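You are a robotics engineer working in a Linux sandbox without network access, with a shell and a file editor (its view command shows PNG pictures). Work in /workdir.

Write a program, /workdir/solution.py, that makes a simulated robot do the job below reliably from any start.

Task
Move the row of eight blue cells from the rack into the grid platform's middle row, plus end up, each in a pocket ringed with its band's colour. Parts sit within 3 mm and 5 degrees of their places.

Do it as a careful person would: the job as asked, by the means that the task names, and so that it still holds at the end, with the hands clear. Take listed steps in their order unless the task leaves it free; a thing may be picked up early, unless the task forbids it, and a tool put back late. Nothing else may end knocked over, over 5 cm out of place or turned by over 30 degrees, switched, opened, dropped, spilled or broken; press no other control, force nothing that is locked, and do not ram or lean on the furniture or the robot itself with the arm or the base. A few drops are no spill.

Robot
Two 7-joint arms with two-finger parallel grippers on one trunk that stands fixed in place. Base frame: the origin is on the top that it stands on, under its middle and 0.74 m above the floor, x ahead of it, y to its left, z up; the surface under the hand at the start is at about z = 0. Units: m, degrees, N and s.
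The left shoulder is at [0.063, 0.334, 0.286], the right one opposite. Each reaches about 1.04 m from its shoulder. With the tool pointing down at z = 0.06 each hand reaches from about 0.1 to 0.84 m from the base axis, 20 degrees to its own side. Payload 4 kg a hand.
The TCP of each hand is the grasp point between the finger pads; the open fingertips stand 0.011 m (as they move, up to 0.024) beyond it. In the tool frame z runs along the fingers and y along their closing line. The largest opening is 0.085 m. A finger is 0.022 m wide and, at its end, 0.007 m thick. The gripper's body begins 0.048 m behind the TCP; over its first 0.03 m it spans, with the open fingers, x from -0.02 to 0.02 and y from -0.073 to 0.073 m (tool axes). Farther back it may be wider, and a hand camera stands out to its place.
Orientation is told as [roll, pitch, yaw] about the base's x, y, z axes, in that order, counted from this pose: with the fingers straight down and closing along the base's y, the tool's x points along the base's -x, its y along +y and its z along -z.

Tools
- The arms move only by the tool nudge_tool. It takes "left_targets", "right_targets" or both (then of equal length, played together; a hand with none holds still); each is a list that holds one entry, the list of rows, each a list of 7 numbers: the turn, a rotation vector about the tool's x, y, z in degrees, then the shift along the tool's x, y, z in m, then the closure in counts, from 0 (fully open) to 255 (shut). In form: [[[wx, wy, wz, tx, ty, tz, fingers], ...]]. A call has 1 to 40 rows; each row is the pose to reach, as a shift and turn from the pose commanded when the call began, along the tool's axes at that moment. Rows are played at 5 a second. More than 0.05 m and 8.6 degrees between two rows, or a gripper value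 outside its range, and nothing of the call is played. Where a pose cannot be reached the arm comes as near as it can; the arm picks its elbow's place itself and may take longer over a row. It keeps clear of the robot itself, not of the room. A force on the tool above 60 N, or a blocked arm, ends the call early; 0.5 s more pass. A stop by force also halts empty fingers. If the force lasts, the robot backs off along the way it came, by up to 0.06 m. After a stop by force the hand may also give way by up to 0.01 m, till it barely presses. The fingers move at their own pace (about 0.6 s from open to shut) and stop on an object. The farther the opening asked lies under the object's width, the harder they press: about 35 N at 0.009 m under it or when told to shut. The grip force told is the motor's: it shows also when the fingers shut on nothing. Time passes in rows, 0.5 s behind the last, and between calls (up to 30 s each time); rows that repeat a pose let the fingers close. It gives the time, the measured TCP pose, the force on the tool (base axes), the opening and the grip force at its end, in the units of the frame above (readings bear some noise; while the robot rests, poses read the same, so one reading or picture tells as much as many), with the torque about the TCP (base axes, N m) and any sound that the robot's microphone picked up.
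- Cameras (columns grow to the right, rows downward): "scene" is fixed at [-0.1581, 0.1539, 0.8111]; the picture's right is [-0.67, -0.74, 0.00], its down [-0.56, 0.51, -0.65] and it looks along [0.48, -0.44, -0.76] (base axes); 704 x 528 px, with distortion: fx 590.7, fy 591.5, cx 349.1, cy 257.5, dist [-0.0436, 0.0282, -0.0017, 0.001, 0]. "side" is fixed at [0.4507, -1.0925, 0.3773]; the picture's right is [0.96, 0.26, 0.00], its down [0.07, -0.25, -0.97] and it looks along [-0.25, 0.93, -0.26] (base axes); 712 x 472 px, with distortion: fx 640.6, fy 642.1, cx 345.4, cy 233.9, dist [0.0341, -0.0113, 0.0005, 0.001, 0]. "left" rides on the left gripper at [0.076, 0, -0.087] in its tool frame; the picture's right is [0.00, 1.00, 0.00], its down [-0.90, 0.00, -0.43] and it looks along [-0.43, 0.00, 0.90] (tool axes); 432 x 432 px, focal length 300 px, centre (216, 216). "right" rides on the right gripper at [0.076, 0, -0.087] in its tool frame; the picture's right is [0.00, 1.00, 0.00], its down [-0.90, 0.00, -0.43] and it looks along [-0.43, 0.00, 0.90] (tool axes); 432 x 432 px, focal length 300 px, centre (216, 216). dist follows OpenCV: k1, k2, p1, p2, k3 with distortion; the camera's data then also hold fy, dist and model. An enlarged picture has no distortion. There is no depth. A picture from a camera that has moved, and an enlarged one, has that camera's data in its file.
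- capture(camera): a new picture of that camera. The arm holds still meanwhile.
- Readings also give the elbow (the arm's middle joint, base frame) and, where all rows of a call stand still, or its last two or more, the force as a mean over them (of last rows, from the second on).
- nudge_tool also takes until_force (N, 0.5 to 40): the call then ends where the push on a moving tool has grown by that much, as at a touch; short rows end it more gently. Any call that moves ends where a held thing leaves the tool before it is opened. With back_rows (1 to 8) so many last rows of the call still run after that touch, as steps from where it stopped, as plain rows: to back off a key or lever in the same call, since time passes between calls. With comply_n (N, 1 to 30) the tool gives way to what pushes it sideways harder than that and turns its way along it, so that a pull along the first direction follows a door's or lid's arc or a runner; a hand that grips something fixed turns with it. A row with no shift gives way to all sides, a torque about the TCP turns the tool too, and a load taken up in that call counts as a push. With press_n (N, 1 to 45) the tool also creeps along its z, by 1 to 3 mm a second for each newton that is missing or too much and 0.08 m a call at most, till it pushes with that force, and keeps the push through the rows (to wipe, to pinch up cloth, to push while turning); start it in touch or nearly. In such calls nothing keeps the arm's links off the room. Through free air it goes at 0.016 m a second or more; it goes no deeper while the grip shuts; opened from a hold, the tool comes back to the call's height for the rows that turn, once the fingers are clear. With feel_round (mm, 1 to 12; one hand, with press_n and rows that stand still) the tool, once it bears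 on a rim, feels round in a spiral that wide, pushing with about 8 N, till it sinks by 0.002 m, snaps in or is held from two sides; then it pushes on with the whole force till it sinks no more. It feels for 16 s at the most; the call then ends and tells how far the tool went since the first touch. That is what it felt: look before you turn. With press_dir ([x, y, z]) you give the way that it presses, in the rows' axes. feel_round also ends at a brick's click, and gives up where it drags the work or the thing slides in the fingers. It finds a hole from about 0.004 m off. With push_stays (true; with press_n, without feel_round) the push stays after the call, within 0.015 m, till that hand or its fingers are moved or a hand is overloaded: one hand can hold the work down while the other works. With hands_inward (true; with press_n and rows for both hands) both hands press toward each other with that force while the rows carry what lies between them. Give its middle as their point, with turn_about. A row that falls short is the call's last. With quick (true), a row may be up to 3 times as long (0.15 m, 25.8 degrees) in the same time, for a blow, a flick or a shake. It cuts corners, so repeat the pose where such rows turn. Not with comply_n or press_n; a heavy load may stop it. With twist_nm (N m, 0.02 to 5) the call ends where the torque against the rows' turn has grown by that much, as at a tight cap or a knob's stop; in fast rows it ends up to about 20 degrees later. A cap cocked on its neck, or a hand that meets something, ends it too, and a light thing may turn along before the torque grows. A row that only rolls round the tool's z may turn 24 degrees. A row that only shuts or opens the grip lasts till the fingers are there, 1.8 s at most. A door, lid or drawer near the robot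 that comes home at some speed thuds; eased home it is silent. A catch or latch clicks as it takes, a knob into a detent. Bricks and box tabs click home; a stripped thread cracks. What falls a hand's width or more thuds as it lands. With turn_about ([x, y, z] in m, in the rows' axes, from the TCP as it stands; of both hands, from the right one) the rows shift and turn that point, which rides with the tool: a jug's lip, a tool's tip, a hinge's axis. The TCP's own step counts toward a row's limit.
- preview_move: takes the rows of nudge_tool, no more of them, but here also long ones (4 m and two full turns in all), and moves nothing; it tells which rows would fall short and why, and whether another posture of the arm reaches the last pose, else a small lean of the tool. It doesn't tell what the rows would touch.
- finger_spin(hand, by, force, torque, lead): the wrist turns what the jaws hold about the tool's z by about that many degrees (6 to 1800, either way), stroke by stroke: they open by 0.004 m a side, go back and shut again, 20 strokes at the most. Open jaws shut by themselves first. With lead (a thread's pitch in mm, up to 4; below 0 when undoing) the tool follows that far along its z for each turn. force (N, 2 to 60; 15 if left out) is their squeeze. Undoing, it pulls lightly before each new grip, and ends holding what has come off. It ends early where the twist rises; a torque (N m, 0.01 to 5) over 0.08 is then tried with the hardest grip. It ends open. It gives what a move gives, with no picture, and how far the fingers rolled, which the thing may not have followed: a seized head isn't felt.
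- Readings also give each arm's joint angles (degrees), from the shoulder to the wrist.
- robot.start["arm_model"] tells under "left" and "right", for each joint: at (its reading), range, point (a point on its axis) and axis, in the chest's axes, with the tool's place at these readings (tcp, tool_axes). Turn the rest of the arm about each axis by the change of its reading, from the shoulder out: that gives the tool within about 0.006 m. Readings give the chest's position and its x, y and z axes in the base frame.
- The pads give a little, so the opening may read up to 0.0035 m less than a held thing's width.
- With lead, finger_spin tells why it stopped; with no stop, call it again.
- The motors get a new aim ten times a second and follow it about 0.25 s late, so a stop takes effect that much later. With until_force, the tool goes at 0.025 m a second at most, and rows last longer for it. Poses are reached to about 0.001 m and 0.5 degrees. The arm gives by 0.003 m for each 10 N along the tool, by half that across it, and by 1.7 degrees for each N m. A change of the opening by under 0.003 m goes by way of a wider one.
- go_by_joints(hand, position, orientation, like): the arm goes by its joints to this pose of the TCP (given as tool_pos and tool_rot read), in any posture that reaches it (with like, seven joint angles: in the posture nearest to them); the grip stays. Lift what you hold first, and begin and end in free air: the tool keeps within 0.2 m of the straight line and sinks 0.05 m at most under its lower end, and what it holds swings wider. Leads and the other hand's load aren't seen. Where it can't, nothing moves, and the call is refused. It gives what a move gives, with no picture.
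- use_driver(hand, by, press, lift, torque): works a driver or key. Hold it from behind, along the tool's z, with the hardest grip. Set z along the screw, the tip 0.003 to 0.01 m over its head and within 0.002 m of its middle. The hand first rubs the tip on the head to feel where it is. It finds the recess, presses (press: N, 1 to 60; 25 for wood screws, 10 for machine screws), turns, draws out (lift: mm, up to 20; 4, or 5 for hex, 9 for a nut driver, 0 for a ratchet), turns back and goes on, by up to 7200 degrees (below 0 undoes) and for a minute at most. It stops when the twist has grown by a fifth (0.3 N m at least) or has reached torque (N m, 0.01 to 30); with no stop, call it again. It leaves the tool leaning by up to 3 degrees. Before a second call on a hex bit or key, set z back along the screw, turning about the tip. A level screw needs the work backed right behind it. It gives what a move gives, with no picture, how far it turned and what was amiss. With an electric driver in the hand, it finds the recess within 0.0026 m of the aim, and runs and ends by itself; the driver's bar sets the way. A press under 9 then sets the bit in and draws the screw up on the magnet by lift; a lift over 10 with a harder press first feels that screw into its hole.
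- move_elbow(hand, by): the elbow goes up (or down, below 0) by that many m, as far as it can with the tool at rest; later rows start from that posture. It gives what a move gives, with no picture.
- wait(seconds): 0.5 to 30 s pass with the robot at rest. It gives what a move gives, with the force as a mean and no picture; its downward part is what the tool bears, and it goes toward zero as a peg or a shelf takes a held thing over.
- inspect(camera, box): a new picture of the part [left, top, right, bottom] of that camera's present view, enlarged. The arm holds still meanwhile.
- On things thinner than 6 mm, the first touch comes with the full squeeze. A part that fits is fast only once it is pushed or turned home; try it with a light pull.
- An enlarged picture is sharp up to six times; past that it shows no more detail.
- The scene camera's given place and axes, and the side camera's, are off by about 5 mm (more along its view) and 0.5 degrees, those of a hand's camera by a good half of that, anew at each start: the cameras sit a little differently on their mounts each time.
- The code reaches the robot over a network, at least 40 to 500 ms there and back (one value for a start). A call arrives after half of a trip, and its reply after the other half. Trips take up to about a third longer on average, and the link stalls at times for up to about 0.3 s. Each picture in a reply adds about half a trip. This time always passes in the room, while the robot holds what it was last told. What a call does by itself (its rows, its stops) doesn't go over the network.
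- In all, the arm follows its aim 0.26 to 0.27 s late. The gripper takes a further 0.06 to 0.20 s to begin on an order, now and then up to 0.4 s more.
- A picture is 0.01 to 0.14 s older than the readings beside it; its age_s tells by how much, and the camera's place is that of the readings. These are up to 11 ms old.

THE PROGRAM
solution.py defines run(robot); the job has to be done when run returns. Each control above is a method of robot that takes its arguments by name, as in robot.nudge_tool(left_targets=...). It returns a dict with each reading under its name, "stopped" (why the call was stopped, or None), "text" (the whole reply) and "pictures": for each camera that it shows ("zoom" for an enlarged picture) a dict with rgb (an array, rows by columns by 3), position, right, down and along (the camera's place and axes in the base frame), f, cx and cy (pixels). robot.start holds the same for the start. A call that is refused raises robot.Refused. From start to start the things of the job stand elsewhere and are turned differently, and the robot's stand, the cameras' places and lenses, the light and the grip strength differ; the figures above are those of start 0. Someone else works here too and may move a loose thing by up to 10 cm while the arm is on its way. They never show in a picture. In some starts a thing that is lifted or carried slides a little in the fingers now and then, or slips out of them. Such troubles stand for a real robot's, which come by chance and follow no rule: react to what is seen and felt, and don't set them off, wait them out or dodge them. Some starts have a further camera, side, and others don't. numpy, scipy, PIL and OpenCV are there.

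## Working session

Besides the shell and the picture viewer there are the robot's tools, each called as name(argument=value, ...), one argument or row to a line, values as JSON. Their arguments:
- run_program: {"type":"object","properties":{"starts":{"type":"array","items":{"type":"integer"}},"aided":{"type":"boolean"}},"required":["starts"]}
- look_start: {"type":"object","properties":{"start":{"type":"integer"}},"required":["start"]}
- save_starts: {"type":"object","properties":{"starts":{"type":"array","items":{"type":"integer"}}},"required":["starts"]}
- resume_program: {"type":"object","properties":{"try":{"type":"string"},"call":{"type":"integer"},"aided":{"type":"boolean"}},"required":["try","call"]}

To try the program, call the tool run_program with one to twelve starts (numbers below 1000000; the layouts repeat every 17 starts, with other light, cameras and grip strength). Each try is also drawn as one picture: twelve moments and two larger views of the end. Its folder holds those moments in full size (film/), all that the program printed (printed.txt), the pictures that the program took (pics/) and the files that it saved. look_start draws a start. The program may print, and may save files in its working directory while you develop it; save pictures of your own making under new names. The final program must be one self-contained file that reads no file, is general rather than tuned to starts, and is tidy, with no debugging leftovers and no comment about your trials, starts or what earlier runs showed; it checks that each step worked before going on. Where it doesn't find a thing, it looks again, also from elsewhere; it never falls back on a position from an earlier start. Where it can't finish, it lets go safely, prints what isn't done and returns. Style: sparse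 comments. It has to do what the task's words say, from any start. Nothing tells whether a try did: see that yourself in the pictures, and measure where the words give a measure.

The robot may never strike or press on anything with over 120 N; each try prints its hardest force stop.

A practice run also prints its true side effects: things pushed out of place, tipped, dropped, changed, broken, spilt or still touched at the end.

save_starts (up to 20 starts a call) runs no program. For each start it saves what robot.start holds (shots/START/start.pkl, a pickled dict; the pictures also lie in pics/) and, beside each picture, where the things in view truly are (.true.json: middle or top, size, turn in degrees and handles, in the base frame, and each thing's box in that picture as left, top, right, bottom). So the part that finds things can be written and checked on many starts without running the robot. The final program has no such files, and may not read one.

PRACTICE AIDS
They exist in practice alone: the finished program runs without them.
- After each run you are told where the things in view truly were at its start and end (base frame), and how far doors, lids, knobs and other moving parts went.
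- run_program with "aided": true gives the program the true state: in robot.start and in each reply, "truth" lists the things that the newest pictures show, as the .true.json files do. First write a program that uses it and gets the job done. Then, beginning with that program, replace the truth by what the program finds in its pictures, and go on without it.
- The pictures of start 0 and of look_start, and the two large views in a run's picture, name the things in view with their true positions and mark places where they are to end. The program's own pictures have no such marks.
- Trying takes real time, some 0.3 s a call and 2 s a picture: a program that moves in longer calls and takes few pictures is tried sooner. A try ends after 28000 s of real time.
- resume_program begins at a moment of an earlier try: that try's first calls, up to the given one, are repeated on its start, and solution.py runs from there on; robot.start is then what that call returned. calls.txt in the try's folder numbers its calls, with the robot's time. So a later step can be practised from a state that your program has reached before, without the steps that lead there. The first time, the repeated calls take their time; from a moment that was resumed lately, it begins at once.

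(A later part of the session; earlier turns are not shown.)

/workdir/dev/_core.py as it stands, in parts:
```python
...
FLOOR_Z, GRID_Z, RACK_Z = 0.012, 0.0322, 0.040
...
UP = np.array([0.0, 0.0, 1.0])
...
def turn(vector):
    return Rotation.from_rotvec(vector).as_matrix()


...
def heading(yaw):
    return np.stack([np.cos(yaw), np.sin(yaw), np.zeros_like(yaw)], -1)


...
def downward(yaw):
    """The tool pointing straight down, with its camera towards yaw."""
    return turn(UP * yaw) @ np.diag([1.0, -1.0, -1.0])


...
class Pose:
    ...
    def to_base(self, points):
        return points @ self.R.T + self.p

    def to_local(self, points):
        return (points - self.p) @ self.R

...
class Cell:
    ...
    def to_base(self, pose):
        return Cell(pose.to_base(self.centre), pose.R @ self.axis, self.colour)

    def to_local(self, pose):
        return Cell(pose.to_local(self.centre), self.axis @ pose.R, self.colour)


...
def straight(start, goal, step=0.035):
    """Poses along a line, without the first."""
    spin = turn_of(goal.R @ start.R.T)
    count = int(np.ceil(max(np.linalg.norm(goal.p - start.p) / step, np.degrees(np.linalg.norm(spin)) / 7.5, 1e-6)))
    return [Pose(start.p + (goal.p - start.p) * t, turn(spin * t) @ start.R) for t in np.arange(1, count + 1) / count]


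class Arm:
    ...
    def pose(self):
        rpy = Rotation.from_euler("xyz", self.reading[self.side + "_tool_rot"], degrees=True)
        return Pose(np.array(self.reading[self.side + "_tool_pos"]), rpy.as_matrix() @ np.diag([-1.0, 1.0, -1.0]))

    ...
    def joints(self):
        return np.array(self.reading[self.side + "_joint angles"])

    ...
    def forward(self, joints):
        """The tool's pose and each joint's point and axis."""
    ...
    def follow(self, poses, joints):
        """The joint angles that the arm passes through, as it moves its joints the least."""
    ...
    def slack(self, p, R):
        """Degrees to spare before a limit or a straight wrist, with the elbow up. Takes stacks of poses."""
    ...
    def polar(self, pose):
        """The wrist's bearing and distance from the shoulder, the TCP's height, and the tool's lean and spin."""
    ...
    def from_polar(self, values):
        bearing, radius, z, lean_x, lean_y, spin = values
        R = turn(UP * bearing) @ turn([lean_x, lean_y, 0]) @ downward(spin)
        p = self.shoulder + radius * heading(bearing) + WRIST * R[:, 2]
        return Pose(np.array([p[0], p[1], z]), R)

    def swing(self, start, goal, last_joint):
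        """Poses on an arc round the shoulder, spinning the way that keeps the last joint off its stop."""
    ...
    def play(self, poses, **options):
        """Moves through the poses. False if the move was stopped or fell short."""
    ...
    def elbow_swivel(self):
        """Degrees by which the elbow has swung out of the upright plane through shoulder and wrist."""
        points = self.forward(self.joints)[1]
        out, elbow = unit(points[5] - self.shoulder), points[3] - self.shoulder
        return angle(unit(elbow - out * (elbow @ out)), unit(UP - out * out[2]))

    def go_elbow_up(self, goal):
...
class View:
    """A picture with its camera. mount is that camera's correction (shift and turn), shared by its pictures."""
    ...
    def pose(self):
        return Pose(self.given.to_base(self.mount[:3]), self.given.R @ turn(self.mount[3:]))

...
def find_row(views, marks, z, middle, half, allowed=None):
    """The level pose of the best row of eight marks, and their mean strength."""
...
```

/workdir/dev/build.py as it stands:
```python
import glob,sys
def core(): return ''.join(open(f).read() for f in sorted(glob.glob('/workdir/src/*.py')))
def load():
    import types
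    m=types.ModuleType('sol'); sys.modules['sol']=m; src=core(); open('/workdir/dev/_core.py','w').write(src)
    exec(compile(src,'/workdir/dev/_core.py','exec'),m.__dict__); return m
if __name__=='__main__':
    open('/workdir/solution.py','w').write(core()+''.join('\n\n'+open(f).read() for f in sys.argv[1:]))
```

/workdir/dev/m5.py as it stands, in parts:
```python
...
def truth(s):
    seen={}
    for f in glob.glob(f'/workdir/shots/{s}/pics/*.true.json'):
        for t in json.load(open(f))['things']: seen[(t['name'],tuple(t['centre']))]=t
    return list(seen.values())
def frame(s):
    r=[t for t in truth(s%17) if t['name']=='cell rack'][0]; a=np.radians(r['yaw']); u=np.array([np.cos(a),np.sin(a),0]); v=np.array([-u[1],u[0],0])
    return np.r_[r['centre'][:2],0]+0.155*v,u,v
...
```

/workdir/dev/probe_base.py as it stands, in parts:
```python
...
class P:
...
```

View /workdir/view/a.png

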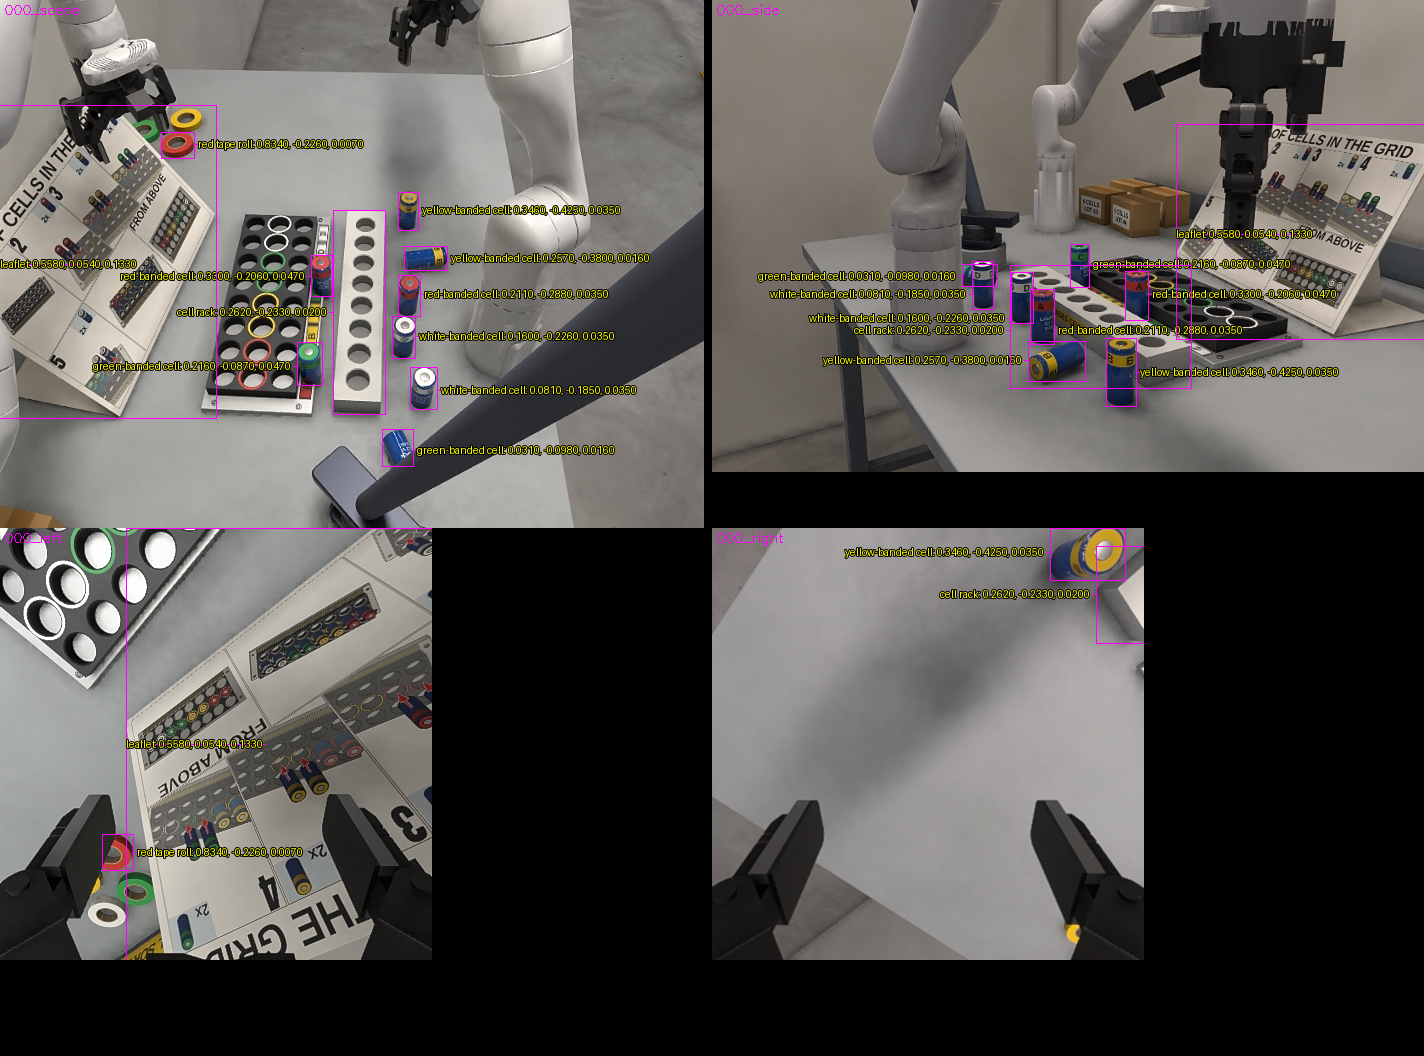

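```bash
cd /workdir/dev; cat > l1.py <<'E'
from m5 import *
for s in range(17):
    o,u,v=frame(s); d=load(s)
    f=lambda p:np.round([(np.array(p)-o)@u,(np.array(p)-o)@v],3)
    L,R=f([.063,.334,0]),f([.063,-.334,0]); near='L' if L[1]<R[1] else 'R'
    nb=np.array([.063,.334 if near=='L' else -.334]); fb=nb*[1,-1]
    lf=[t for t in truth(s) if t['name']=='leaflet'][0]
    print(s,near,'o',np.round(o[:2],3),'yaw',round(np.degrees(np.arctan2(u[1],u[0]))),'near',f([*nb,0]),'far',f([*fb,0]),'post',f([0,0,0]),'leaf',f(lf['centre']), round(lf['yaw']-np.degrees(np.arctan2(u[1],u[0])))%360)
    seen={}
    for ss in range(s,120,17):
        try:
            for t in truth(ss):
                if t['name'].endswith('banded cell'): seen[tuple(t['centre'])]=t
        except Exception as e: pass
    print('    ',' | '.join('%s %.2f,%.3f z%d t%d r%.2f'%(t['name'][0],*f(t['centre']),t['centre'][2]*1e3,t['tilt'],np.linalg.norm(np.array(t['centre'][:2])-nb)) for t in seen.values()))
E
python3 l1.py; python3 - <<'E'
import pickle
d=pickle.load(open('/workdir/shots/2/start.pkl','rb'))
print(d.keys()); print(d['arm_model']); print(d['text'])
E
```

```text
0 R o [ 0.372 -0.123] yaw -45 near [-0.069 -0.367] far [-0.542  0.105] post [-0.35  -0.176] leaf [0.006 0.257] 352
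     g -0.26,-0.223 z16 t90 r0.24 | r 0.00,-0.230 z35 t0 r0.15 | w -0.16,-0.249 z35 t0 r0.15 | y 0.20,-0.231 z35 t0 r0.30 | w -0.08,-0.222 z35 t0 r0.15 | r 0.03,-0.088 z47 t0 r0.30 | g -0.14,-0.084 z47 t0 r0.29 | y 0.10,-0.262 z16 t90 r0.20
1 L o [ 0.3   -0.024] yaw -180 near [ 0.237 -0.358] far [0.237 0.31 ] post [ 0.3   -0.024] leaf [-0.115  0.276] 17
     g -0.13,-0.105 z44 t29 r0.45 | r 0.04,-0.248 z35 t0 r0.23 | w 0.12,-0.241 z35 t0 r0.17 | y -0.04,-0.208 z35 t0 r0.32 | w 0.22,-0.220 z35 t0 r0.14 | r -0.24,-0.197 z35 t0 r0.50 | g -0.05,-0.104 z44 t31 r0.38 | y 0.04,-0.087 z47 t0 r0.33
2 R o [0.3   0.024] yaw 0 near [-0.237 -0.358] far [-0.237  0.31 ] post [-0.3   -0.024] leaf [0.126 0.206] 358
     g -0.11,-0.253 z35 t0 r0.16 | r 0.03,-0.250 z35 t0 r0.29 | w 0.09,-0.105 z44 t26 r0.41 | y 0.01,-0.104 z44 t28 r0.35 | w -0.08,-0.084 z47 t0 r0.31 | r 0.09,-0.218 z35 t0 r0.36 | g -0.04,-0.253 z35 t0 r0.22 | y 0.20,-0.215 z35 t0 r0.46
3 L o [0.371 0.194] yaw -135 near [ 0.119 -0.316] far [0.591 0.156] post [ 0.4   -0.125] leaf [-0.035  0.253] 355
     g 0.08,-0.105 z44 t33 r0.21 | r 0.02,-0.234 z35 t0 r0.13 | w -0.21,-0.110 z35 t0 r0.39 | y -0.20,-0.241 z35 t0 r0.32 | w 0.19,-0.081 z47 t0 r0.25 | r -0.08,-0.217 z35 t0 r0.22 | g -0.01,-0.089 z47 t0 r0.26 | y 0.08,-0.236 z35 t0 r0.09
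4 L o [0.442 0.194] yaw -135 near [ 0.169 -0.366] far [0.641 0.106] post [ 0.45  -0.175] leaf [0.03  0.298] 11
     g -0.09,-0.239 z35 t0 r0.29 | r -0.02,-0.215 z35 t0 r0.24 | w -0.06,-0.087 z47 t0 r0.36 | y -0.17,-0.219 z35 t0 r0.37 | w 0.13,-0.106 z44 t29 r0.26 | r 0.02,-0.105 z45 t35 r0.30 | g 0.20,-0.201 z35 t0 r0.17 | y 0.08,-0.243 z35 t0 r0.15
5 L o [0.372 0.123] yaw -135 near [ 0.069 -0.367] far [0.542 0.105] post [ 0.35  -0.176] leaf [0.081 0.305] 357
     g -0.21,-0.115 z35 t0 r0.38 | r -0.06,-0.212 z35 t0 r0.20 | w -0.21,-0.176 z35 t0 r0.34 | y -0.12,-0.232 z35 t0 r0.23 | w -0.00,-0.213 z35 t0 r0.17 | r 0.05,-0.084 z47 t0 r0.28 | g 0.23,-0.209 z35 t0 r0.22 | y 0.10,-0.214 z35 t0 r0.16
6 R o [ 0.35  -0.026] yaw 0 near [-0.287 -0.308] far [-0.287  0.36 ] post [-0.35   0.026] leaf [0.095 0.243] 358
     g -0.18,-0.105 z43 t25 r0.23 | r 0.12,-0.244 z35 t0 r0.41 | w -0.16,-0.235 z35 t0 r0.14 | y -0.00,-0.083 z47 t0 r0.36 | w -0.08,-0.105 z44 t28 r0.29 | r 0.07,-0.104 z44 t30 r0.41 | g -0.10,-0.242 z35 t0 r0.19 | y 0.03,-0.252 z35 t0 r0.32
7 L o [0.4   0.026] yaw 180 near [ 0.337 -0.308] far [0.337 0.36 ] post [0.4   0.026] leaf [-0.064  0.251] 0
     g -0.21,-0.151 z35 t0 r0.57 | r -0.15,-0.217 z35 t0 r0.49 | w 0.22,-0.137 z35 t0 r0.21 | y -0.08,-0.228 z35 t0 r0.42 | w 0.05,-0.105 z44 t25 r0.35 | r -0.02,-0.087 z47 t0 r0.42 | g 0.17,-0.105 z43 t21 r0.26 | y 0.24,-0.205 z35 t0 r0.14 | g 0.17,-0.106 z43 t21 r0.26
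8 R o [ 0.35  -0.026] yaw 0 near [-0.287 -0.308] far [-0.287  0.36 ] post [-0.35   0.026] leaf [0.087 0.224] 6
     g -0.07,-0.105 z44 t27 r0.30 | r 0.06,-0.228 z35 t0 r0.35 | w -0.17,-0.220 z35 t0 r0.14 | y -0.08,-0.240 z35 t0 r0.22 | w -0.21,-0.112 z35 t0 r0.21 | r -0.13,-0.105 z44 t28 r0.26 | g 0.19,-0.211 z35 t0 r0.49 | y 0.11,-0.248 z35 t0 r0.40 | g -0.07,-0.104 z44 t27 r0.30
9 R o [0.3   0.025] yaw 0 near [-0.237 -0.359] far [-0.237  0.309] post [-0.3   -0.025] leaf [0.118 0.322] 355
     g -0.23,-0.124 z35 t0 r0.24 | r -0.01,-0.236 z35 t0 r0.25 | w -0.21,-0.228 z35 t0 r0.13 | y 0.07,-0.227 z35 t0 r0.33 | w 0.04,-0.088 z47 t0 r0.39 | r 0.21,-0.182 z35 t0 r0.48 | g -0.06,-0.105 z44 t23 r0.31 | y 0.15,-0.155 z53 t0 r0.44
10 L o [0.4   0.026] yaw 180 near [ 0.337 -0.308] far [0.337 0.36 ] post [0.4   0.026] leaf [-0.027  0.27 ] 357
     g -0.24,-0.185 z35 t0 r0.59 | r 0.14,-0.212 z35 t0 r0.22 | w -0.17,-0.231 z35 t0 r0.52 | y -0.00,-0.223 z35 t0 r0.35 | w -0.03,-0.105 z44 t27 r0.42 | r 0.12,-0.105 z44 t30 r0.30 | g -0.12,-0.247 z35 t0 r0.46 | y -0.09,-0.105 z44 t26 r0.47
11 L o [ 0.3   -0.025] yaw 180 near [ 0.237 -0.359] far [0.237 0.309] post [ 0.3   -0.025] leaf [-0.093  0.316] 3
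     g -0.05,-0.086 z47 t0 r0.40 | r -0.10,-0.250 z35 t0 r0.35 | w 0.16,-0.240 z35 t0 r0.14 | y 0.02,-0.209 z35 t0 r0.26 | w -0.04,-0.247 z35 t0 r0.30 | r -0.20,-0.176 z35 t0 r0.48 | g 0.22,-0.160 z35 t0 r0.20 | y 0.15,-0.082 z47 t0 r0.29
12 L o [0.35  0.026] yaw 180 near [ 0.287 -0.308] far [0.287 0.36 ] post [0.35  0.026] leaf [-0.068  0.265] 349
     g -0.02,-0.251 z35 t0 r0.31 | r -0.21,-0.113 z35 t0 r0.54 | w 0.19,-0.105 z43 t21 r0.23 | y 0.07,-0.221 z35 t0 r0.23 | w 0.21,-0.219 z35 t0 r0.12 | r -0.17,-0.239 z35 t0 r0.46 | g -0.08,-0.213 z35 t0 r0.38 | y 0.08,-0.105 z44 t24 r0.29
13 R o [ 0.372 -0.123] yaw -45 near [-0.069 -0.367] far [-0.542  0.105] post [-0.35  -0.176] leaf [-0.042  0.301] 349
     g 0.15,-0.231 z35 t0 r0.26 | r -0.15,-0.207 z35 t0 r0.18 | w -0.01,-0.214 z35 t0 r0.16 | y -0.25,-0.147 z35 t0 r0.28 | w 0.25,-0.158 z35 t0 r0.38 | r -0.07,-0.106 z44 t28 r0.26 | g 0.08,-0.220 z35 t0 r0.21 | y 0.15,-0.155 z53 t0 r0.31
14 L o [0.442 0.194] yaw -135 near [ 0.169 -0.366] far [0.641 0.106] post [ 0.45  -0.175] leaf [0.004 0.257] 8
     g -0.24,-0.130 z35 t0 r0.48 | r -0.06,-0.221 z35 t0 r0.27 | w 0.02,-0.212 z35 t0 r0.21 | y -0.13,-0.105 z44 t29 r0.40 | w 0.09,-0.246 z35 t0 r0.15 | r 0.02,-0.044 z47 t0 r0.35 | g 0.15,-0.250 z35 t0 r0.12 | y 0.21,-0.212 z35 t0 r0.16
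15 R o [0.3   0.025] yaw 0 near [-0.237 -0.359] far [-0.237  0.309] post [-0.3   -0.025] leaf [0.127 0.203] 359
     g -0.14,-0.087 z47 t0 r0.29 | r 0.06,-0.229 z35 t0 r0.33 | w -0.26,-0.100 z16 t90 r0.26 | y -0.01,-0.083 z47 t0 r0.36 | w 0.12,-0.105 z44 t33 r0.44 | r 0.16,-0.230 z35 t0 r0.42 | g -0.03,-0.232 z35 t0 r0.24 | y 0.23,-0.214 z35 t0 r0.49
16 L o [0.35  0.025] yaw -180 near [ 0.287 -0.309] far [0.287 0.359] post [0.35  0.025] leaf [-0.053  0.257] 350
     g -0.03,-0.246 z35 t0 r0.33 | r 0.20,-0.218 z35 t0 r0.13 | w -0.12,-0.231 z35 t0 r0.42 | y 0.15,-0.089 z47 t0 r0.26 | w 0.14,-0.226 z35 t0 r0.17 | r 0.06,-0.084 z47 t0 r0.32 | g -0.19,-0.234 z35 t0 r0.48 | y 0.03,-0.218 z35 t0 r0.27
dict_keys(['stopped', 'text', 'time', 'left_tool_pos', 'left_tool_rot', 'left_ft_force', 'left_torque', 'left_gripper_width', 'left_gripper_force', 'left_joint angles', 'left_elbow', 'right_tool_pos', 'right_tool_rot', 'right_ft_force', 'right_torque', 'right_gripper_width', 'right_gripper_force', 'right_joint angles', 'right_elbow', 'chest position', 'chest axes', 'pictures', 'arm_model'])
{'left': {'at': [21.27, 36.41, -44.19, 54.67, 24.62, 96.98, 123.78], 'range': [[-175.0, 175.0], [-126.0, 126.0], [-175.0, 175.0], [2.0, 145.0], [-175.0, 175.0], [-117.0, 117.0], [-175.0, 175.0]], 'point': [[0.06, 0.33, -0.1283], [0.0619, 0.335, 0.0], [0.1806, 0.2957, 0.1693], [0.292, 0.2474, 0.3413], [0.4021, 0.0724, 0.3686], [0.4605, -0.0151, 0.3811], [0.46, -0.0147, 0.2136]], 'axis': [[0.0, 0.0, -1.0], [0.3628, 0.9319, 0.0], [0.5531, -0.2153, 0.8048], [0.7829, 0.4647, -0.4137], [0.5523, -0.8252, 0.1181], [0.8311, 0.5562, -0.0001], [-0.0019, 0.0027, -1.0]], 'slides': [False, False, False, False, False, False, False], 'tcp': [0.4597, -0.0143, 0.0716], 'tool_axes': [[-1.0, -0.0001, 0.0019], [-0.0001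, 1.0, 0.0027], [-0.0019, 0.0027, -1.0]]}, 'right': {'at': [6.11, 30.22, 47.3, 77.05, -21.93, 82.02, -139.79], 'range': [[-175.0, 175.0], [-126.0, 126.0], [-175.0, 175.0], [2.0, 145.0], [-175.0, 175.0], [-117.0, 117.0], [-175.0, 175.0]], 'point': [[0.06, -0.33, -0.1283], [0.0606, -0.3353, 0.0], [0.1665, -0.3304, 0.1818], [0.2754, -0.3144, 0.3613], [0.4366, -0.443, 0.33], [0.5168, -0.5106, 0.3153], [0.5169, -0.5104, 0.1478]], 'axis': [[0.0, 0.0, 1.0], [-0.1064, 0.9943, 0.0], [-0.5004, -0.0536, -0.8641], [0.5593, 0.7419, -0.3699], [-0.7562, 0.6394, 0.1389], [0.6457, 0.7636, 0.0], [0.0, 0.0, 1.0]], 'slides': [False, False, False, False, False, False, False], 'tcp': [0.5169, -0.5104, 0.0058], 'tool_axes': [[-1.0, 0.0001, 0.0], [0.0001, 1.0, 0.0], [0.0, 0.0, -1.0]]}}
time: 0.0
left_tool_pos: [0.4596, -0.0145, 0.3574]
left_tool_rot: [0.2, 0.1, 0.0]
left_ft_force: [-0.2, 0.1, -0.2]
left_torque: [-0.01, 0.01, 0.0]
left_gripper_width: 0.0851
left_gripper_force: 0.0
left_joint angles: [21.3, 36.4, -44.2, 54.7, 24.6, 97.0, 123.8]
left_elbow: [0.2889, 0.2477, 0.6288]
right_tool_pos: [0.5167, -0.5105, 0.2915]
right_tool_rot: [0.0, 0.0, 0.0]
right_ft_force: [0.3, -0.9, -0.2]
right_torque: [0.03, 0.04, -0.02]
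right_gripper_width: 0.0848
right_gripper_force: 0.0
right_joint angles: [6.1, 30.2, 47.3, 77.0, -21.9, 82.0, -139.8]
right_elbow: [0.2759, -0.3144, 0.6501]
chest position: [-0.0001, 0.0002, 0.2858]
chest axes: [[1.0, -0.0002, 0.0], [0.0002, 1.0, 0.0], [0.0, 0.0, 1.0]]
```

```bash
cd /workdir/dev; cat > t_park.py <<'E'
import build,time,sys,os,types; S=build.load()
from m5 import *
for s in sorted(map(int,os.listdir('/workdir/shots'))):
    d=load(s); o,u,v=frame(s); rb=types.SimpleNamespace(start=d)
    arms=sorted([S.Arm(rb,k) for k in('left','right')],key=lambda a:(a.shoulder-o)@v)
    w,a=arms
    here=a.pose; pol=a.polar(here)
    up=S.Pose(np.r_[here.p[:2],max(here.p[2],.33)],here.R)
    b=pol[0]+np.radians(np.arange(-120,121,2)); vv=(a.shoulder+.4*S.heading(b)-o)@v
    b=b[np.argmin(np.abs(b-pol[0])+10*(vv<.27))]
    mid=a.from_polar([pol[0],.4,.42,0,0,pol[5]]); goal=a.from_polar([b,.4,.42,0,0,pol[5]])
    path=S.straight(here,up)+a.swing(up,mid,a.joints[6])+a.swing(mid,goal,a.joints[6])
    J=a.follow(path,a.joints); P=np.array([a.forward(j)[1] for j in J])
    print(s,'idle swivel',round(a.elbow_swivel()),'base v %.2f'%((a.shoulder-o)@v),'hand v %.2f z %.2f'%((here.p-o)@v,here.p[2]),'elbow v start %.2f max %.2f'%((a.forward(a.joints)[1][3]-o)@v,((P[:,3]-o)@v).max()),'J',np.round(J[-1]),'| work swivel',round(w.elbow_swivel()),np.round(w.joints), 'hand',np.round([(w.pose.p-o)@u,(w.pose.p-o)@v,w.pose.p[2]],2))
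E
python3 t_park.py
```

```text
0 idle swivel 2 base v 0.10 hand v 0.17 z 0.29 elbow v start 0.14 max 0.14 J [ 25.  12.   9.  72.  -2.  96. 144.] | work swivel 14 [  -9.   25.   31.   87.  -13.   72. -138.] hand [ 0.37 -0.25  0.26]
1 idle swivel 2 base v 0.31 hand v -0.01 z 0.32 elbow v start 0.21 max 0.29 J [ 17.  12.  18.  73.  -4.  96. 139.] | work swivel 32 [  36.   22.   79.   86.  -22.   89. -137.] hand [-0.13 -0.48  0.36]
2 idle swivel 32 base v 0.31 hand v -0.04 z 0.36 elbow v start 0.22 max 0.35 J [-21.  15. -37.  71.   9.  96. 131.] | work swivel 25 [   6.   30.   47.   77.  -22.   82. -140.] hand [ 0.22 -0.53  0.29]
3 idle swivel 1 base v 0.15 hand v 0.12 z 0.32 elbow v start 0.14 max 0.17 J [ 35.  12.  11.  72.  -2.  96. 133.] | work swivel 13 [ -15.   27.   27.   82.  -12.   74. -137.] hand [-0.35 -0.21  0.26]
4 idle swivel 1 base v 0.10 hand v 0.09 z 0.32 elbow v start 0.10 max 0.13 J [ 29.  12.  14.  73.  -3.  96. 137.] | work swivel 19 [  -5.   31.   36.   81.  -18.   74. -137.] hand [-0.3  -0.21  0.25]
5 idle swivel 1 base v 0.10 hand v 0.05 z 0.31 elbow v start 0.09 max 0.13 J [ 31.  12.  16.  73.  -3.  96. 133.] | work swivel 9 [  10.   12.   36.   89.   -7.   81. -153.] hand [-0.28 -0.19  0.34]
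6 idle swivel 0 base v 0.36 hand v -0.07 z 0.26 elbow v start 0.14 max 0.32 J [ 25.  12.  17.  73.  -4.  96. 142.] | work swivel 16 [   7.   19.   44.   88.  -14.   78. -142.] hand [ 0.1  -0.48  0.3 ]
7 idle swivel 1 base v 0.36 hand v 0.04 z 0.33 elbow v start 0.26 max 0.33 J [ 23.  12.  16.  73.  -3.  96. 138.] | work swivel 66 [118. -45.  73. 100.  43.  95. 133.] hand [-0.02 -0.32  0.31]
8 idle swivel 17 base v 0.36 hand v -0.04 z 0.32 elbow v start 0.18 max 0.35 J [  5.  12.  -8.  72.   2.  96. 139.] | work swivel 64 [108. -44.  70. 105.  40.  92. 138.] hand [ 0.03 -0.36  0.3 ]
9 idle swivel 14 base v 0.31 hand v -0.02 z 0.30 elbow v start 0.18 max 0.31 J [ -0.  12.  -6.  72.   1.  96. 145.] | work swivel 22 [  34.   17.   69.   89.  -16.   85. -144.] hand [ 0.13 -0.47  0.35]
10 idle swivel 8 base v 0.36 hand v 0.06 z 0.26 elbow v start 0.26 max 0.35 J [  9.  12.  -2.  72.   0.  96. 143.] | work swivel 5 [  15.    8.   35.   96.   -5.   78. -159.] hand [-0.01 -0.4   0.33]
11 idle swivel 0 base v 0.31 hand v -0.07 z 0.27 elbow v start 0.16 max 0.28 J [ 22.  12.  25.  73.  -5.  96. 136.] | work swivel 22 [  30.   18.   63.   85.  -16.   87. -146.] hand [-0.15 -0.46  0.36]
12 idle swivel 2 base v 0.36 hand v -0.01 z 0.33 elbow v start 0.23 max 0.33 J [ 24.  12.  16.  73.  -3.  96. 134.] | work swivel 17 [  15.   17.   51.   84.  -13.   85. -144.] hand [-0.09 -0.46  0.35]
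13 idle swivel 1 base v 0.10 hand v 0.07 z 0.35 elbow v start 0.10 max 0.13 J [ 29.  12.  14.  73.  -3.  96. 135.] | work swivel 15 [ -16.   28.   30.   76.  -14.   79. -134.] hand [ 0.41 -0.27  0.29]
14 idle swivel 2 base v 0.10 hand v 0.06 z 0.36 elbow v start 0.08 max 0.12 J [ 34.  12.  21.  73.  -4.  96. 135.] | work swivel 16 [  12.   15.   51.   85.  -12.   86. -141.] hand [-0.21 -0.23  0.36]
15 idle swivel 25 base v 0.31 hand v 0.06 z 0.27 elbow v start 0.25 max 0.34 J [-16.  14. -28.  71.   7.  96. 149.] | work swivel 25 [  32.   21.   67.   90.  -19.   82. -143.] hand [ 0.15 -0.46  0.32]
16 idle swivel 1 base v 0.35 hand v -0.02 z 0.29 elbow v start 0.22 max 0.32 J [ 26.  12.  18.  73.  -4.  96. 134.] | work swivel 15 [ -17.   31.   28.   77.  -14.   76. -135.] hand [-0.13 -0.59  0.26]
100 idle swivel 14 base v 0.31 hand v 0.01 z 0.32 elbow v start 0.21 max 0.31 J [ -2.  12.  -8.  72.   2.  96. 147.] | work swivel 47 [117. -31.  72. 101.  29.  90. 132.] hand [ 0.07 -0.3   0.34]
101 idle swivel 0 base v 0.36 hand v -0.03 z 0.32 elbow v start 0.21 max 0.32 J [ 26.  12.  21.  73.  -4.  96. 134.] | work swivel 5 [   1.    7.   34.   96.   -4.   79. -146.] hand [-0.02 -0.48  0.33]
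102 idle swivel 27 base v 0.10 hand v 0.14 z 0.36 elbow v start 0.19 max 0.19 J [ -5.  15. -33.  71.   8.  96. 132.] | work swivel 16 [  -8.   24.   37.   78.  -14.   82. -136.] hand [ 0.38 -0.25  0.32]
103 idle swivel 1 base v 0.31 hand v -0.01 z 0.35 elbow v start 0.22 max 0.28 J [ 19.  12.  18.  73.  -4.  96. 139.] | work swivel 10 [  16.   16.   33.   95.   -9.   73. -160.] hand [-0.16 -0.42  0.29]
104 idle swivel 10 base v 0.31 hand v -0.02 z 0.26 elbow v start 0.22 max 0.31 J [  2.  12.  -2.  72.   0.  96. 134.] | work swivel 30 [  12.   36.   50.   78.  -27.   79. -141.] hand [ 0.25 -0.5   0.25]
105 idle swivel 1 base v 0.15 hand v 0.12 z 0.34 elbow v start 0.15 max 0.17 J [ 34.  12.  11.  72.  -2.  96. 134.] | work swivel 18 [  -2.   27.   38.   83.  -17.   76. -138.] hand [-0.33 -0.17  0.27]
106 idle swivel 1 base v 0.10 hand v 0.07 z 0.34 elbow v start 0.09 max 0.13 J [ 30.  12.  15.  73.  -3.  96. 134.] | work swivel 13 [ -16.   27.   28.   80.  -13.   76. -135.] hand [-0.3  -0.27  0.27]
107 idle swivel 1 base v 0.10 hand v 0.08 z 0.31 elbow v start 0.10 max 0.13 J [ 29.  12.  13.  73.  -3.  96. 135.] | work swivel 11 [ -26.   28.   22.   80.  -11.   74. -131.] hand [-0.42 -0.32  0.26]
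108 idle swivel 14 base v 0.36 hand v 0.01 z 0.30 elbow v start 0.22 max 0.35 J [  6.  12.  -7.  72.   2.  96. 143.] | work swivel 10 [   1.   14.   35.   88.   -8.   81. -145.] hand [ 0.07 -0.48  0.34]
109 idle swivel 3 base v 0.36 hand v 0.01 z 0.27 elbow v start 0.24 max 0.33 J [ 21.  12.  13.  73.  -3.  96. 136.] | work swivel 35 [  29.   29.   67.   77.  -27.   90. -145.] hand [-0.11 -0.39  0.34]
110 idle swivel 2 base v 0.36 hand v -0.03 z 0.35 elbow v start 0.22 max 0.33 J [ 24.  12.  18.  73.  -4.  96. 133.] | work swivel 5 [ -29.   24.   14.   86.   -6.   70. -136.] hand [ 0.08 -0.59  0.25]
111 idle swivel 17 base v 0.31 hand v 0.02 z 0.35 elbow v start 0.22 max 0.32 J [ -5.  13. -13.  72.   3.  96. 147.] | work swivel 59 [117. -42.  78. 103.  41.  88. 135.] hand [ 0.12 -0.37  0.29]
112 idle swivel 5 base v 0.36 hand v 0.07 z 0.34 elbow v start 0.29 max 0.34 J [ 13.  12.   4.  72.  -1.  96. 138.] | work swivel 10 [  13.   16.   34.   98.  -10.   69. -156.] hand [-0.05 -0.4   0.27]
113 idle swivel 2 base v 0.31 hand v -0.04 z 0.26 elbow v start 0.19 max 0.28 J [ 18.  12.  19.  73.  -4.  96. 137.] | work swivel 8 [  -4.   12.   33.   88.   -7.   82. -143.] hand [-0.11 -0.55  0.34]
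114 idle swivel 2 base v 0.36 hand v -0.06 z 0.28 elbow v start 0.17 max 0.33 J [ 24.  12.  15.  73.  -3.  96. 137.] | work swivel 7 [ -26.   25.   17.   86.   -8.   70. -136.] hand [-0.08 -0.59  0.25]
115 idle swivel 8 base v 0.10 hand v 0.20 z 0.33 elbow v start 0.16 max 0.16 J [ 18.  12.  -2.  72.   0.  96. 144.] | work swivel 7 [ -25.   25.   17.   86.   -8.   71. -136.] hand [ 0.39 -0.3   0.25]
116 idle swivel 1 base v 0.10 hand v 0.06 z 0.28 elbow v start 0.09 max 0.13 J [ 29.  12.  15.  73.  -3.  96. 133.] | work swivel 5 [ -30.   23.   14.   84.   -6.   74. -136.] hand [-0.29 -0.32  0.28]
117 idle swivel 18 base v 0.30 hand v 0.04 z 0.30 elbow v start 0.24 max 0.32 J [ -8.  13. -17.  72.   4.  96. 148.] | work swivel 26 [   8.   32.   48.   78.  -23.   80. -140.] hand [ 0.23 -0.53  0.27]
118 idle swivel 2 base v 0.35 hand v 0.02 z 0.27 elbow v start 0.24 max 0.33 J [ 22.  12.  15.  73.  -3.  96. 137.] | work swivel 8 [ -18.   17.   24.   84.   -7.   80. -137.] hand [-0.06 -0.56  0.32]
119 idle swivel 4 base v 0.10 hand v 0.06 z 0.35 elbow v start 0.07 max 0.12 J [ 37.  12.  25.  73.  -5.  96. 135.] | work swivel 10 [  11.   12.   43.   99.   -8.   72. -146.] hand [ 0.27 -0.23  0.29]
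```

```bash
cd /workdir; cat > dev/hook.py <<'E'
class _Logger:
    def __init__(s, robot):
        s._r, s.start, s.Refused, s.log = robot, robot.start, robot.Refused, []
    def __getattr__(s, name):
        import time
        def call(**k):
            t = time.time()
            try:
                r = getattr(s._r, name)(**k)
            except s.Refused as e:
                print('   #REFUSED', name, e); s.log.append((name, k, None)); raise
            s.log.append((name, k, r))
            extra = {a: b for a, b in r.items() if not a.startswith(('left_', 'right_', 'chest')) and a not in ('text', 'pictures', 'truth', 'time', 'taken') and b is not None}
            h = k.get('hand') or ('left' if 'left_targets' in k else 'right')
            n = len(k[h + '_targets'][0]) if h + '_targets' in k else ''
            o = {a: b for a, b in k.items() if 'targets' not in a and a not in ('position', 'orientation', 'like', 'box', 'hand')}
            if 'left_tool_pos' in r:
                print('   #%d' % len(s.log), name[:5], h[0], n, o or '', 't', r['time'], *[r[h + '_' + a] for a in ('tool_pos', 'joint angles', 'gripper_width', 'ft_force')], extra or '')
            else:
                print('   #%d' % len(s.log), name, o or '', extra or '')
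            return r
        return call


_run = run


def run(robot):
    import pickle, time, traceback
    lg = _Logger(robot); t = time.time(); c = time.process_time()
    try:
        _run(lg)
    except Exception:
        traceback.print_exc(file=__import__('sys').stdout)
    finally:
        print('real %.0f cpu %.0f' % (time.time() - t, time.process_time() - c))
        pickle.dump((robot.start, lg.log), open('log.pkl', 'wb'))
E
cat > dev/survey_only.py <<'E'
def run(robot):
    mounts = {name: np.zeros(6) for name in ("scene", "side", "left", "right")}
    scene = [View(robot.start["pictures"]["scene"], mounts["scene"])]
    grid, score = find_row(scene, ring_marks, GRID_Z, (0.4, 0), 0.5)
    rack, rscore = find_row(scene, hole_marks, RACK_Z, grid.p, 0.4, lambda p: np.abs(grid.to_local(p)[..., 1]) > 0.09)
    if grid.to_local(rack.p)[1] > 0:
        grid = Pose(grid.p, grid.R @ turn(UP * np.pi))
    print(score, rscore, grid.p)
    arm, spare = sorted((Arm(robot, side) for side in ("left", "right")), key=lambda a: grid.to_local(a.shoulder)[1])
    here = spare.pose
    pol = spare.polar(here)
    up = Pose(np.r_[here.p[:2], max(here.p[2], .33)], here.R)
    b = pol[0] + np.radians(np.arange(-120, 121, 2))
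    b = b[np.argmin(np.abs(b - pol[0]) + 10 * (grid.to_local(spare.shoulder + .4 * heading(b))[:, 1] < .26))]
    mid, goal = spare.from_polar([pol[0], .4, .42, 0, 0, pol[5]]), spare.from_polar([b, .4, .42, 0, 0, pol[5]])
    spare.play(straight(here, up) + spare.swing(up, mid, spare.joints[6]) + spare.swing(mid, goal, spare.joints[6]))
    arm.reading = spare.reading
    side = np.sign(grid.to_local(arm.shoulder)[0])
    yaw0 = np.arctan2(grid.R[1, 0], grid.R[0, 0])
    stops = [((-0.13 * side, -0.13), 90), ((-0.13 * side, -0.13), 90 + 80 * side), ((0.14 * side, -0.16), 90 + 70 * side), ((0.13 * side, -0.13), 90 - 30 * side)]
    for (u, v), wish in stops:
        target = grid.to_base(np.array([u, v, 0]))
        yaws = yaw0 + np.radians(wish + np.arange(-180, 180, 10))
        R = np.array([downward(y) for y in yaws])
        p = target + 0.06 * heading(yaws) + UP * 0.3
        ok = arm.slack(p, R) > 12
        k = np.argmin(np.abs(np.arange(-180, 180, 10)) + 1000 * ~ok)
        goal = Pose(p[k], R[k])
        print('stop', k * 10 - 180, ok[k], 'swivel', arm.elbow_swivel())
        if arm.elbow_swivel() > 20:
            arm.go_elbow_up(goal)
        else:
            arm.play(arm.swing(arm.pose, goal, arm.joints[6]) + [goal])
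        robot.capture(camera=arm.side)
    robot.capture(camera="scene")
    # close looks above two cells
    seen = {}
    for _, _, r in robot.log:
        for t in r.get("truth", []):
            if t["name"].endswith("banded cell"):
                seen[tuple(t["centre"])] = t
    for t in sorted(seen.values(), key=lambda t: -t["tilt"] - 100 * t["centre"][2])[:3]:
        c = np.array(t["centre"])
        out = c - arm.shoulder
        b = np.arctan2(out[1], out[0])
        p = arm.shoulder + heading(b) * max(np.hypot(*out[:2]), 0.27)
        goal = Pose(np.r_[p[:2], 0.15], downward(b + 0.5))
        arm.play(arm.swing(arm.pose, goal, arm.joints[6]) + [goal])
        robot.capture(camera=arm.side)
E
python3 dev/build.py dev/survey_only.py dev/hook.py
```

```text
(no output)
```

run_program(
  starts=[0,7,15],
  aided=true,
)

```text
start 0: the program ran to its end; ended at 31 s after 17 calls; force stops 0; side effects: none; picture: runs/006_start0/film.png
truly, at the start (base frame, m): green-banded cell middle [0.031, -0.098, 0.016], turned 70.0 degrees; red-banded cell middle [0.211, -0.288, 0.035], turned 54.0 degrees; white-banded cell middle [0.081, -0.185, 0.035], turned -144.0 degrees; yellow-banded cell middle [0.346, -0.425, 0.035], turned 93.0 degrees; white-banded cell middle [0.16, -0.226, 0.035], turned 92.0 degrees; red-banded cell middle [0.33, -0.206, 0.047], turned -110.0 degrees; green-banded cell middle [0.216, -0.087, 0.047], turned 68.0 degrees; yellow-banded cell middle [0.257, -0.38, 0.016], turned -33.0 degrees; leaflet middle [0.558, 0.054, 0.133], turned -53.0 degrees; cell rack middle [0.262, -0.233, 0.02], turned -45.0 degrees; red tape roll middle [0.834, -0.226, 0.007], turned -45.0 degrees
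truly, at the end (base frame, m): green-banded cell middle [0.031, -0.098, 0.016], turned 70.0 degrees; red-banded cell middle [0.211, -0.288, 0.035], turned 54.0 degrees; white-banded cell middle [0.081, -0.185, 0.035], turned -144.0 degrees; yellow-banded cell middle [0.346, -0.425, 0.035], turned 93.0 degrees; white-banded cell middle [0.16, -0.226, 0.035], turned 92.0 degrees; red-banded cell middle [0.33, -0.206, 0.047], turned -110.0 degrees; green-banded cell middle [0.216, -0.087, 0.047], turned 68.0 degrees; yellow-banded cell middle [0.257, -0.38, 0.016], turned -33.0 degrees; cell rack middle [0.262, -0.233, 0.02], turned -45.0 degrees; leaflet middle [0.558, 0.054, 0.133], turned -53.0 degrees
0.27639395 0.29999998 [ 0.374 -0.142  0.   ]
   #1 nudge l 11  t 4.6 [0.4286, 0.1784, 0.4206] [25.2, 11.6, 3.9, 72.6, -0.7, 95.7, 142.5] 0.0852 [0.4, -0.1, 0.9] {"left joints allow a turn about the tool's z of": [30.0, -330.0]}
stop 0 True swivel 13.570094003368789
   #2 nudge r 23  t 9.9 [0.4446, -0.341, 0.2899] [-5.7, 12.0, -5.1, 96.3, 1.5, 71.8, -9.0] 0.0853 [0.0, -0.3, -0.4] {"right joints allow a turn about the tool's z of": [170.0, -250.0]}
   #3 nudge r 9  t 12.3 [0.4155, -0.2832, 0.2999] [-5.4, 8.5, -14.5, 99.0, 2.0, 72.6, 35.5] 0.0853 [-0.4, 0.2, 0.3] {"right joints allow a turn about the tool's z of": [210.0, -140.0]}
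   #4 capture {'camera': 'right'} 
stop 0 True swivel 3.9657407829114186
   #5 nudge r 12  t 15.5 [0.4235, -0.36, 0.3004] [-6.3, 9.0, -1.3, 98.0, -0.1, 73.3, -30.2] 0.0853 [-0.9, 0.0, 0.3] {"right joints allow a turn about the tool's z of": [150.0, -210.0]}
   #6 capture {'camera': 'right'} 
stop 0 True swivel 1.4616083423588728
   #7 nudge r 11  t 18.5 [0.2153, -0.1804, 0.3004] [14.9, -12.5, -22.2, 117.5, -4.6, 74.1, -60.3] 0.0853 [-0.9, -0.6, 0.3] {"right joints allow a turn about the tool's z of": [170.0, -250.0]}
   #8 capture {'camera': 'right'} 
stop 0 True swivel 7.81940030991555
   #9 nudge r 15  t 22.3 [0.2048, -0.0856, 0.2979] [31.7, -1.2, -26.5, 109.4, -0.6, 71.9, 17.2] 0.0853 [-0.1, 1.0, 0.1] {"right joints allow a turn about the tool's z of": [190.0, -150.0]}
   #10 capture {'camera': 'right'} 
   #11 capture {'camera': 'scene'} 
   #12 nudge r 8  t 24.6 [0.039, -0.0624, 0.1602] [55.5, 11.8, -44.1, 129.1, 12.0, 42.7, 14.4] 0.0853 [0.1, 0.4, -0.1] {'right hand out of reach, approached as far as the arm can': "row 7 (row 7: the arm would meet the robot's body; short by 0.016 m and 4.0 degrees)", "right joints allow a turn about the tool's z of": [50.0, 0.0]}
   #13 capture {'camera': 'right'} 
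   #14 nudge r 16  t 28.7 [0.3197, -0.3941, 0.1517] [-10.9, 8.8, 3.4, 131.1, -0.5, 40.2, 28.8] 0.0853 [0.0, -1.2, -0.1] {"right joints allow a turn about the tool's z of": [300.0, -240.0]}
   #15 capture {'camera': 'right'} 
   #16 nudge r 7  t 30.9 [0.3306, -0.2072, 0.1498] [12.5, 13.2, -13.8, 126.1, 4.8, 41.1, 24.2] 0.0853 [-0.3, 0.4, 0.2] {"right joints allow a turn about the tool's z of": [290.0, -240.0]}
   #17 capture {'camera': 'right'} 
real 45 cpu 1

start 7: the program ran to its end; ended at 27 s after 16 calls; force stops 0; side effects: none; picture: runs/006_start7/film.png
truly, at the start (base frame, m): green-banded cell middle [0.611, 0.177, 0.035], turned -144.0 degrees; red-banded cell middle [0.548, 0.243, 0.035], turned -52.0 degrees; white-banded cell middle [0.177, 0.163, 0.035], turned 94.0 degrees; yellow-banded cell middle [0.479, 0.254, 0.035], turned 97.0 degrees; white-banded cell middle [0.347, 0.131, 0.044], turned -167.0 degrees; red-banded cell middle [0.421, 0.113, 0.047], turned -158.0 degrees; green-banded cell middle [0.229, 0.131, 0.043], turned -101.0 degrees; yellow-banded cell middle [0.16, 0.231, 0.035], turned 164.0 degrees; leaflet middle [0.464, -0.225, 0.133], turned -180.0 degrees; cell rack middle [0.4, 0.181, 0.02], turned 180.0 degrees
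truly, at the end (base frame, m): green-banded cell middle [0.611, 0.177, 0.035], turned -144.0 degrees; red-banded cell middle [0.548, 0.243, 0.035], turned -52.0 degrees; white-banded cell middle [0.177, 0.163, 0.035], turned 94.0 degrees; yellow-banded cell middle [0.479, 0.254, 0.035], turned 97.0 degrees; white-banded cell middle [0.347, 0.131, 0.044], turned -167.0 degrees; red-banded cell middle [0.421, 0.113, 0.047], turned -158.0 degrees; green-banded cell middle [0.229, 0.131, 0.043], turned -101.0 degrees; yellow-banded cell middle [0.16, 0.231, 0.035], turned 164.0 degrees; cell rack middle [0.4, 0.181, 0.02], turned 180.0 degrees; leaflet middle [0.464, -0.225, 0.133], turned -180.0 degrees
0.37069148 0.29999998 [0.388 0.026 0.   ]
   #1 nudge r 10  t 4.4 [0.4503, -0.2372, 0.4216] [22.2, 11.9, 12.3, 72.2, -2.7, 96.1, 137.4] 0.0853 [-1.3, -0.2, 0.4] {"right joints allow a turn about the tool's z of": [350.0, -40.0]}
stop 0 True swivel 65.85641913933244
   #2 go_by l   t 8.9 [0.5179, 0.0964, 0.2999] [33.5, 28.8, 11.7, 69.7, -5.7, 82.0, 67.5] 0.0854 [0.7, -1.1, -0.1] 
   #3 capture {'camera': 'left'} 
stop 0 True swivel 5.027336341162819
   #4 nudge l 12  t 12.2 [0.5775, 0.1454, 0.2991] [34.0, 35.5, 30.0, 61.4, -17.2, 87.1, 2.0] 0.0854 [-0.3, 0.1, 0.0] {"left joints allow a turn about the tool's z of": [190.0, -200.0]}
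   #5 capture {'camera': 'left'} 
stop 0 True swivel 18.102539775805432
   #6 nudge l 10  t 14.9 [0.3036, 0.1667, 0.3008] [56.3, -1.5, 21.9, 109.2, 1.1, 72.2, -14.9] 0.0854 [-0.3, -0.6, -0.1] {"left joints allow a turn about the tool's z of": [190.0, -160.0]}
   #7 capture {'camera': 'left'} 
stop 0 True swivel 1.7308761262541905
   #8 nudge l 15  t 18.7 [0.2282, 0.1028, 0.2989] [64.5, -2.5, 11.2, 110.6, 0.2, 71.9, 66.9] 0.0854 [-0.2, -0.2, -0.2] {"left joints allow a turn about the tool's z of": [110.0, -240.0]}
   #9 capture {'camera': 'left'} 
   #10 capture {'camera': 'scene'} 
   #11 nudge l 17  t 23.1 [0.348, 0.1321, 0.1525] [61.0, 19.5, 34.0, 118.5, -14.8, 46.1, -12.3] 0.0854 [0.0, -0.2, 0.2] {"left joints allow a turn about the tool's z of": [280.0, -230.0]}
   #12 capture {'camera': 'left'} 
   #13 nudge l 5  t 24.9 [0.2343, 0.1241, 0.1498] [74.2, 9.5, 28.2, 131.7, -6.9, 39.9, -19.8] 0.0854 [-0.4, -0.2, 0.0] {"left joints allow a turn about the tool's z of": [210.0, -210.0]}
   #14 capture {'camera': 'left'} 
   #15 nudge l 7  t 27.1 [0.4221, 0.1138, 0.1485] [53.3, 28.1, 32.2, 105.7, -18.8, 51.6, -10.1] 0.0854 [0.2, -0.3, 0.1] {"left joints allow a turn about the tool's z of": [270.0, -210.0]}
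   #16 capture {'camera': 'left'} 
real 40 cpu 1

start 15: the program ran to its end; ended at 37 s after 16 calls; force stops 0; side effects: none; picture: runs/006_start15/film.png
truly, at the start (base frame, m): green-banded cell middle [0.161, -0.062, 0.047], turned -120.0 degrees; red-banded cell middle [0.361, -0.204, 0.035], turned -54.0 degrees; white-banded cell middle [0.037, -0.075, 0.016], turned -75.0 degrees; yellow-banded cell middle [0.293, -0.058, 0.047], turned -117.0 degrees; white-banded cell middle [0.417, -0.08, 0.044], turned 167.0 degrees; red-banded cell middle [0.46, -0.205, 0.035], turned -137.0 degrees; green-banded cell middle [0.269, -0.207, 0.035], turned -132.0 degrees; yellow-banded cell middle [0.53, -0.189, 0.035], turned 51.0 degrees; leaflet middle [0.427, 0.228, 0.133], turned -1.0 degrees; red tape roll middle [0.7, 0.28, 0.007], turned 0.0 degrees; yellow tape roll middle [0.785, 0.28, 0.007], turned 0.0 degrees; green tape roll middle [0.74, 0.365, 0.007], turned 0.0 degrees; cell rack middle [0.3, -0.13, 0.02], turned 0.0 degrees; white tape roll middle [0.825, 0.365, 0.007], turned 0.0 degrees
truly, at the end (base frame, m): green-banded cell middle [0.161, -0.062, 0.047], turned -120.0 degrees; red-banded cell middle [0.361, -0.204, 0.035], turned -54.0 degrees; white-banded cell middle [0.037, -0.075, 0.016], turned -75.0 degrees; yellow-banded cell middle [0.293, -0.058, 0.047], turned -117.0 degrees; white-banded cell middle [0.417, -0.08, 0.044], turned 167.0 degrees; red-banded cell middle [0.46, -0.205, 0.035], turned -137.0 degrees; green-banded cell middle [0.269, -0.207, 0.035], turned -132.0 degrees; yellow-banded cell middle [0.53, -0.189, 0.035], turned 51.0 degrees; cell rack middle [0.3, -0.13, 0.02],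 turned 0.0 degrees; leaflet middle [0.427, 0.228, 0.133], turned -1.0 degrees
0.33162412 0.29999998 [0.296 0.032 0.   ]
   #1 nudge l 12  t 4.2 [0.4589, 0.2963, 0.42] [-16.1, 13.9, -28.3, 71.4, 6.3, 96.1, 149.0] 0.0855 [0.3, -0.7, -0.2] {"left joints allow a turn about the tool's z of": [30.0, -330.0]}
stop 0 True swivel 25.457726840888977
   #2 go_by r   t 14.9 [0.4256, -0.0377, 0.3001] [38.9, 22.5, 0.5, 79.4, 0.0, 78.2, 51.2] 0.0855 [-0.9, -0.8, 0.7] 
   #3 capture {'camera': 'right'} 
stop 0 True swivel 1.203303497794228
   #4 nudge r 12  t 18.6 [0.4854, -0.0874, 0.2995] [41.1, 25.7, 18.8, 75.6, -8.4, 80.1, -12.2] 0.0855 [0.2, -0.3, -0.3] {"right joints allow a turn about the tool's z of": [200.0, -240.0]}
   #5 capture {'camera': 'right'} 
stop 0 True swivel 8.229648129386534
   #6 nudge r 10  t 21.8 [0.2123, -0.1087, 0.2994] [61.2, -4.6, 5.5, 112.4, 0.5, 71.8, -35.8] 0.0855 [0.2, -0.2, -0.4] {"right joints allow a turn about the tool's z of": [140.0, -210.0]}
   #7 capture {'camera': 'right'} 
stop 0 True swivel 1.6952324919751174
   #8 nudge r 15  t 26.1 [0.136, -0.0446, 0.2996] [70.5, -0.3, -4.5, 108.3, 0.2, 72.1, 45.3] 0.0855 [0.1, 0.6, 0.2] {"right joints allow a turn about the tool's z of": [220.0, -130.0]}
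   #9 capture {'camera': 'right'} 
   #10 capture {'camera': 'scene'} 
   #11 nudge r 7  t 29.0 [0.0409, -0.0605, 0.1577] [87.0, 8.7, -7.3, 129.6, 1.3, 41.9, 27.9] 0.0855 [0.1, -0.2, -0.4] {'right hand out of reach, approached as far as the arm can': "row 6 (row 6: the arm would meet the robot's body; short by 0.009 m and 0.0 degrees)", "right joints allow a turn about the tool's z of": [50.0, 0.0]}
   #12 capture {'camera': 'right'} 
   #13 nudge r 13  t 33.0 [0.4156, -0.0775, 0.1503] [46.3, 27.5, 16.0, 102.8, -9.8, 50.9, 38.2] 0.0855 [0.0, 0.3, -0.7] {"right joints allow a turn about the tool's z of": [260.0, -210.0]}
   #14 capture {'camera': 'right'} 
   #15 nudge r 10  t 36.1 [0.1616, -0.0621, 0.1518] [69.7, 11.1, 1.0, 127.9, -0.5, 41.1, 29.6] 0.0855 [0.4, -1.0, -0.1] {"right joints allow a turn about the tool's z of": [260.0, -240.0]}
   #16 capture {'camera': 'right'} 
real 49 cpu 1
```

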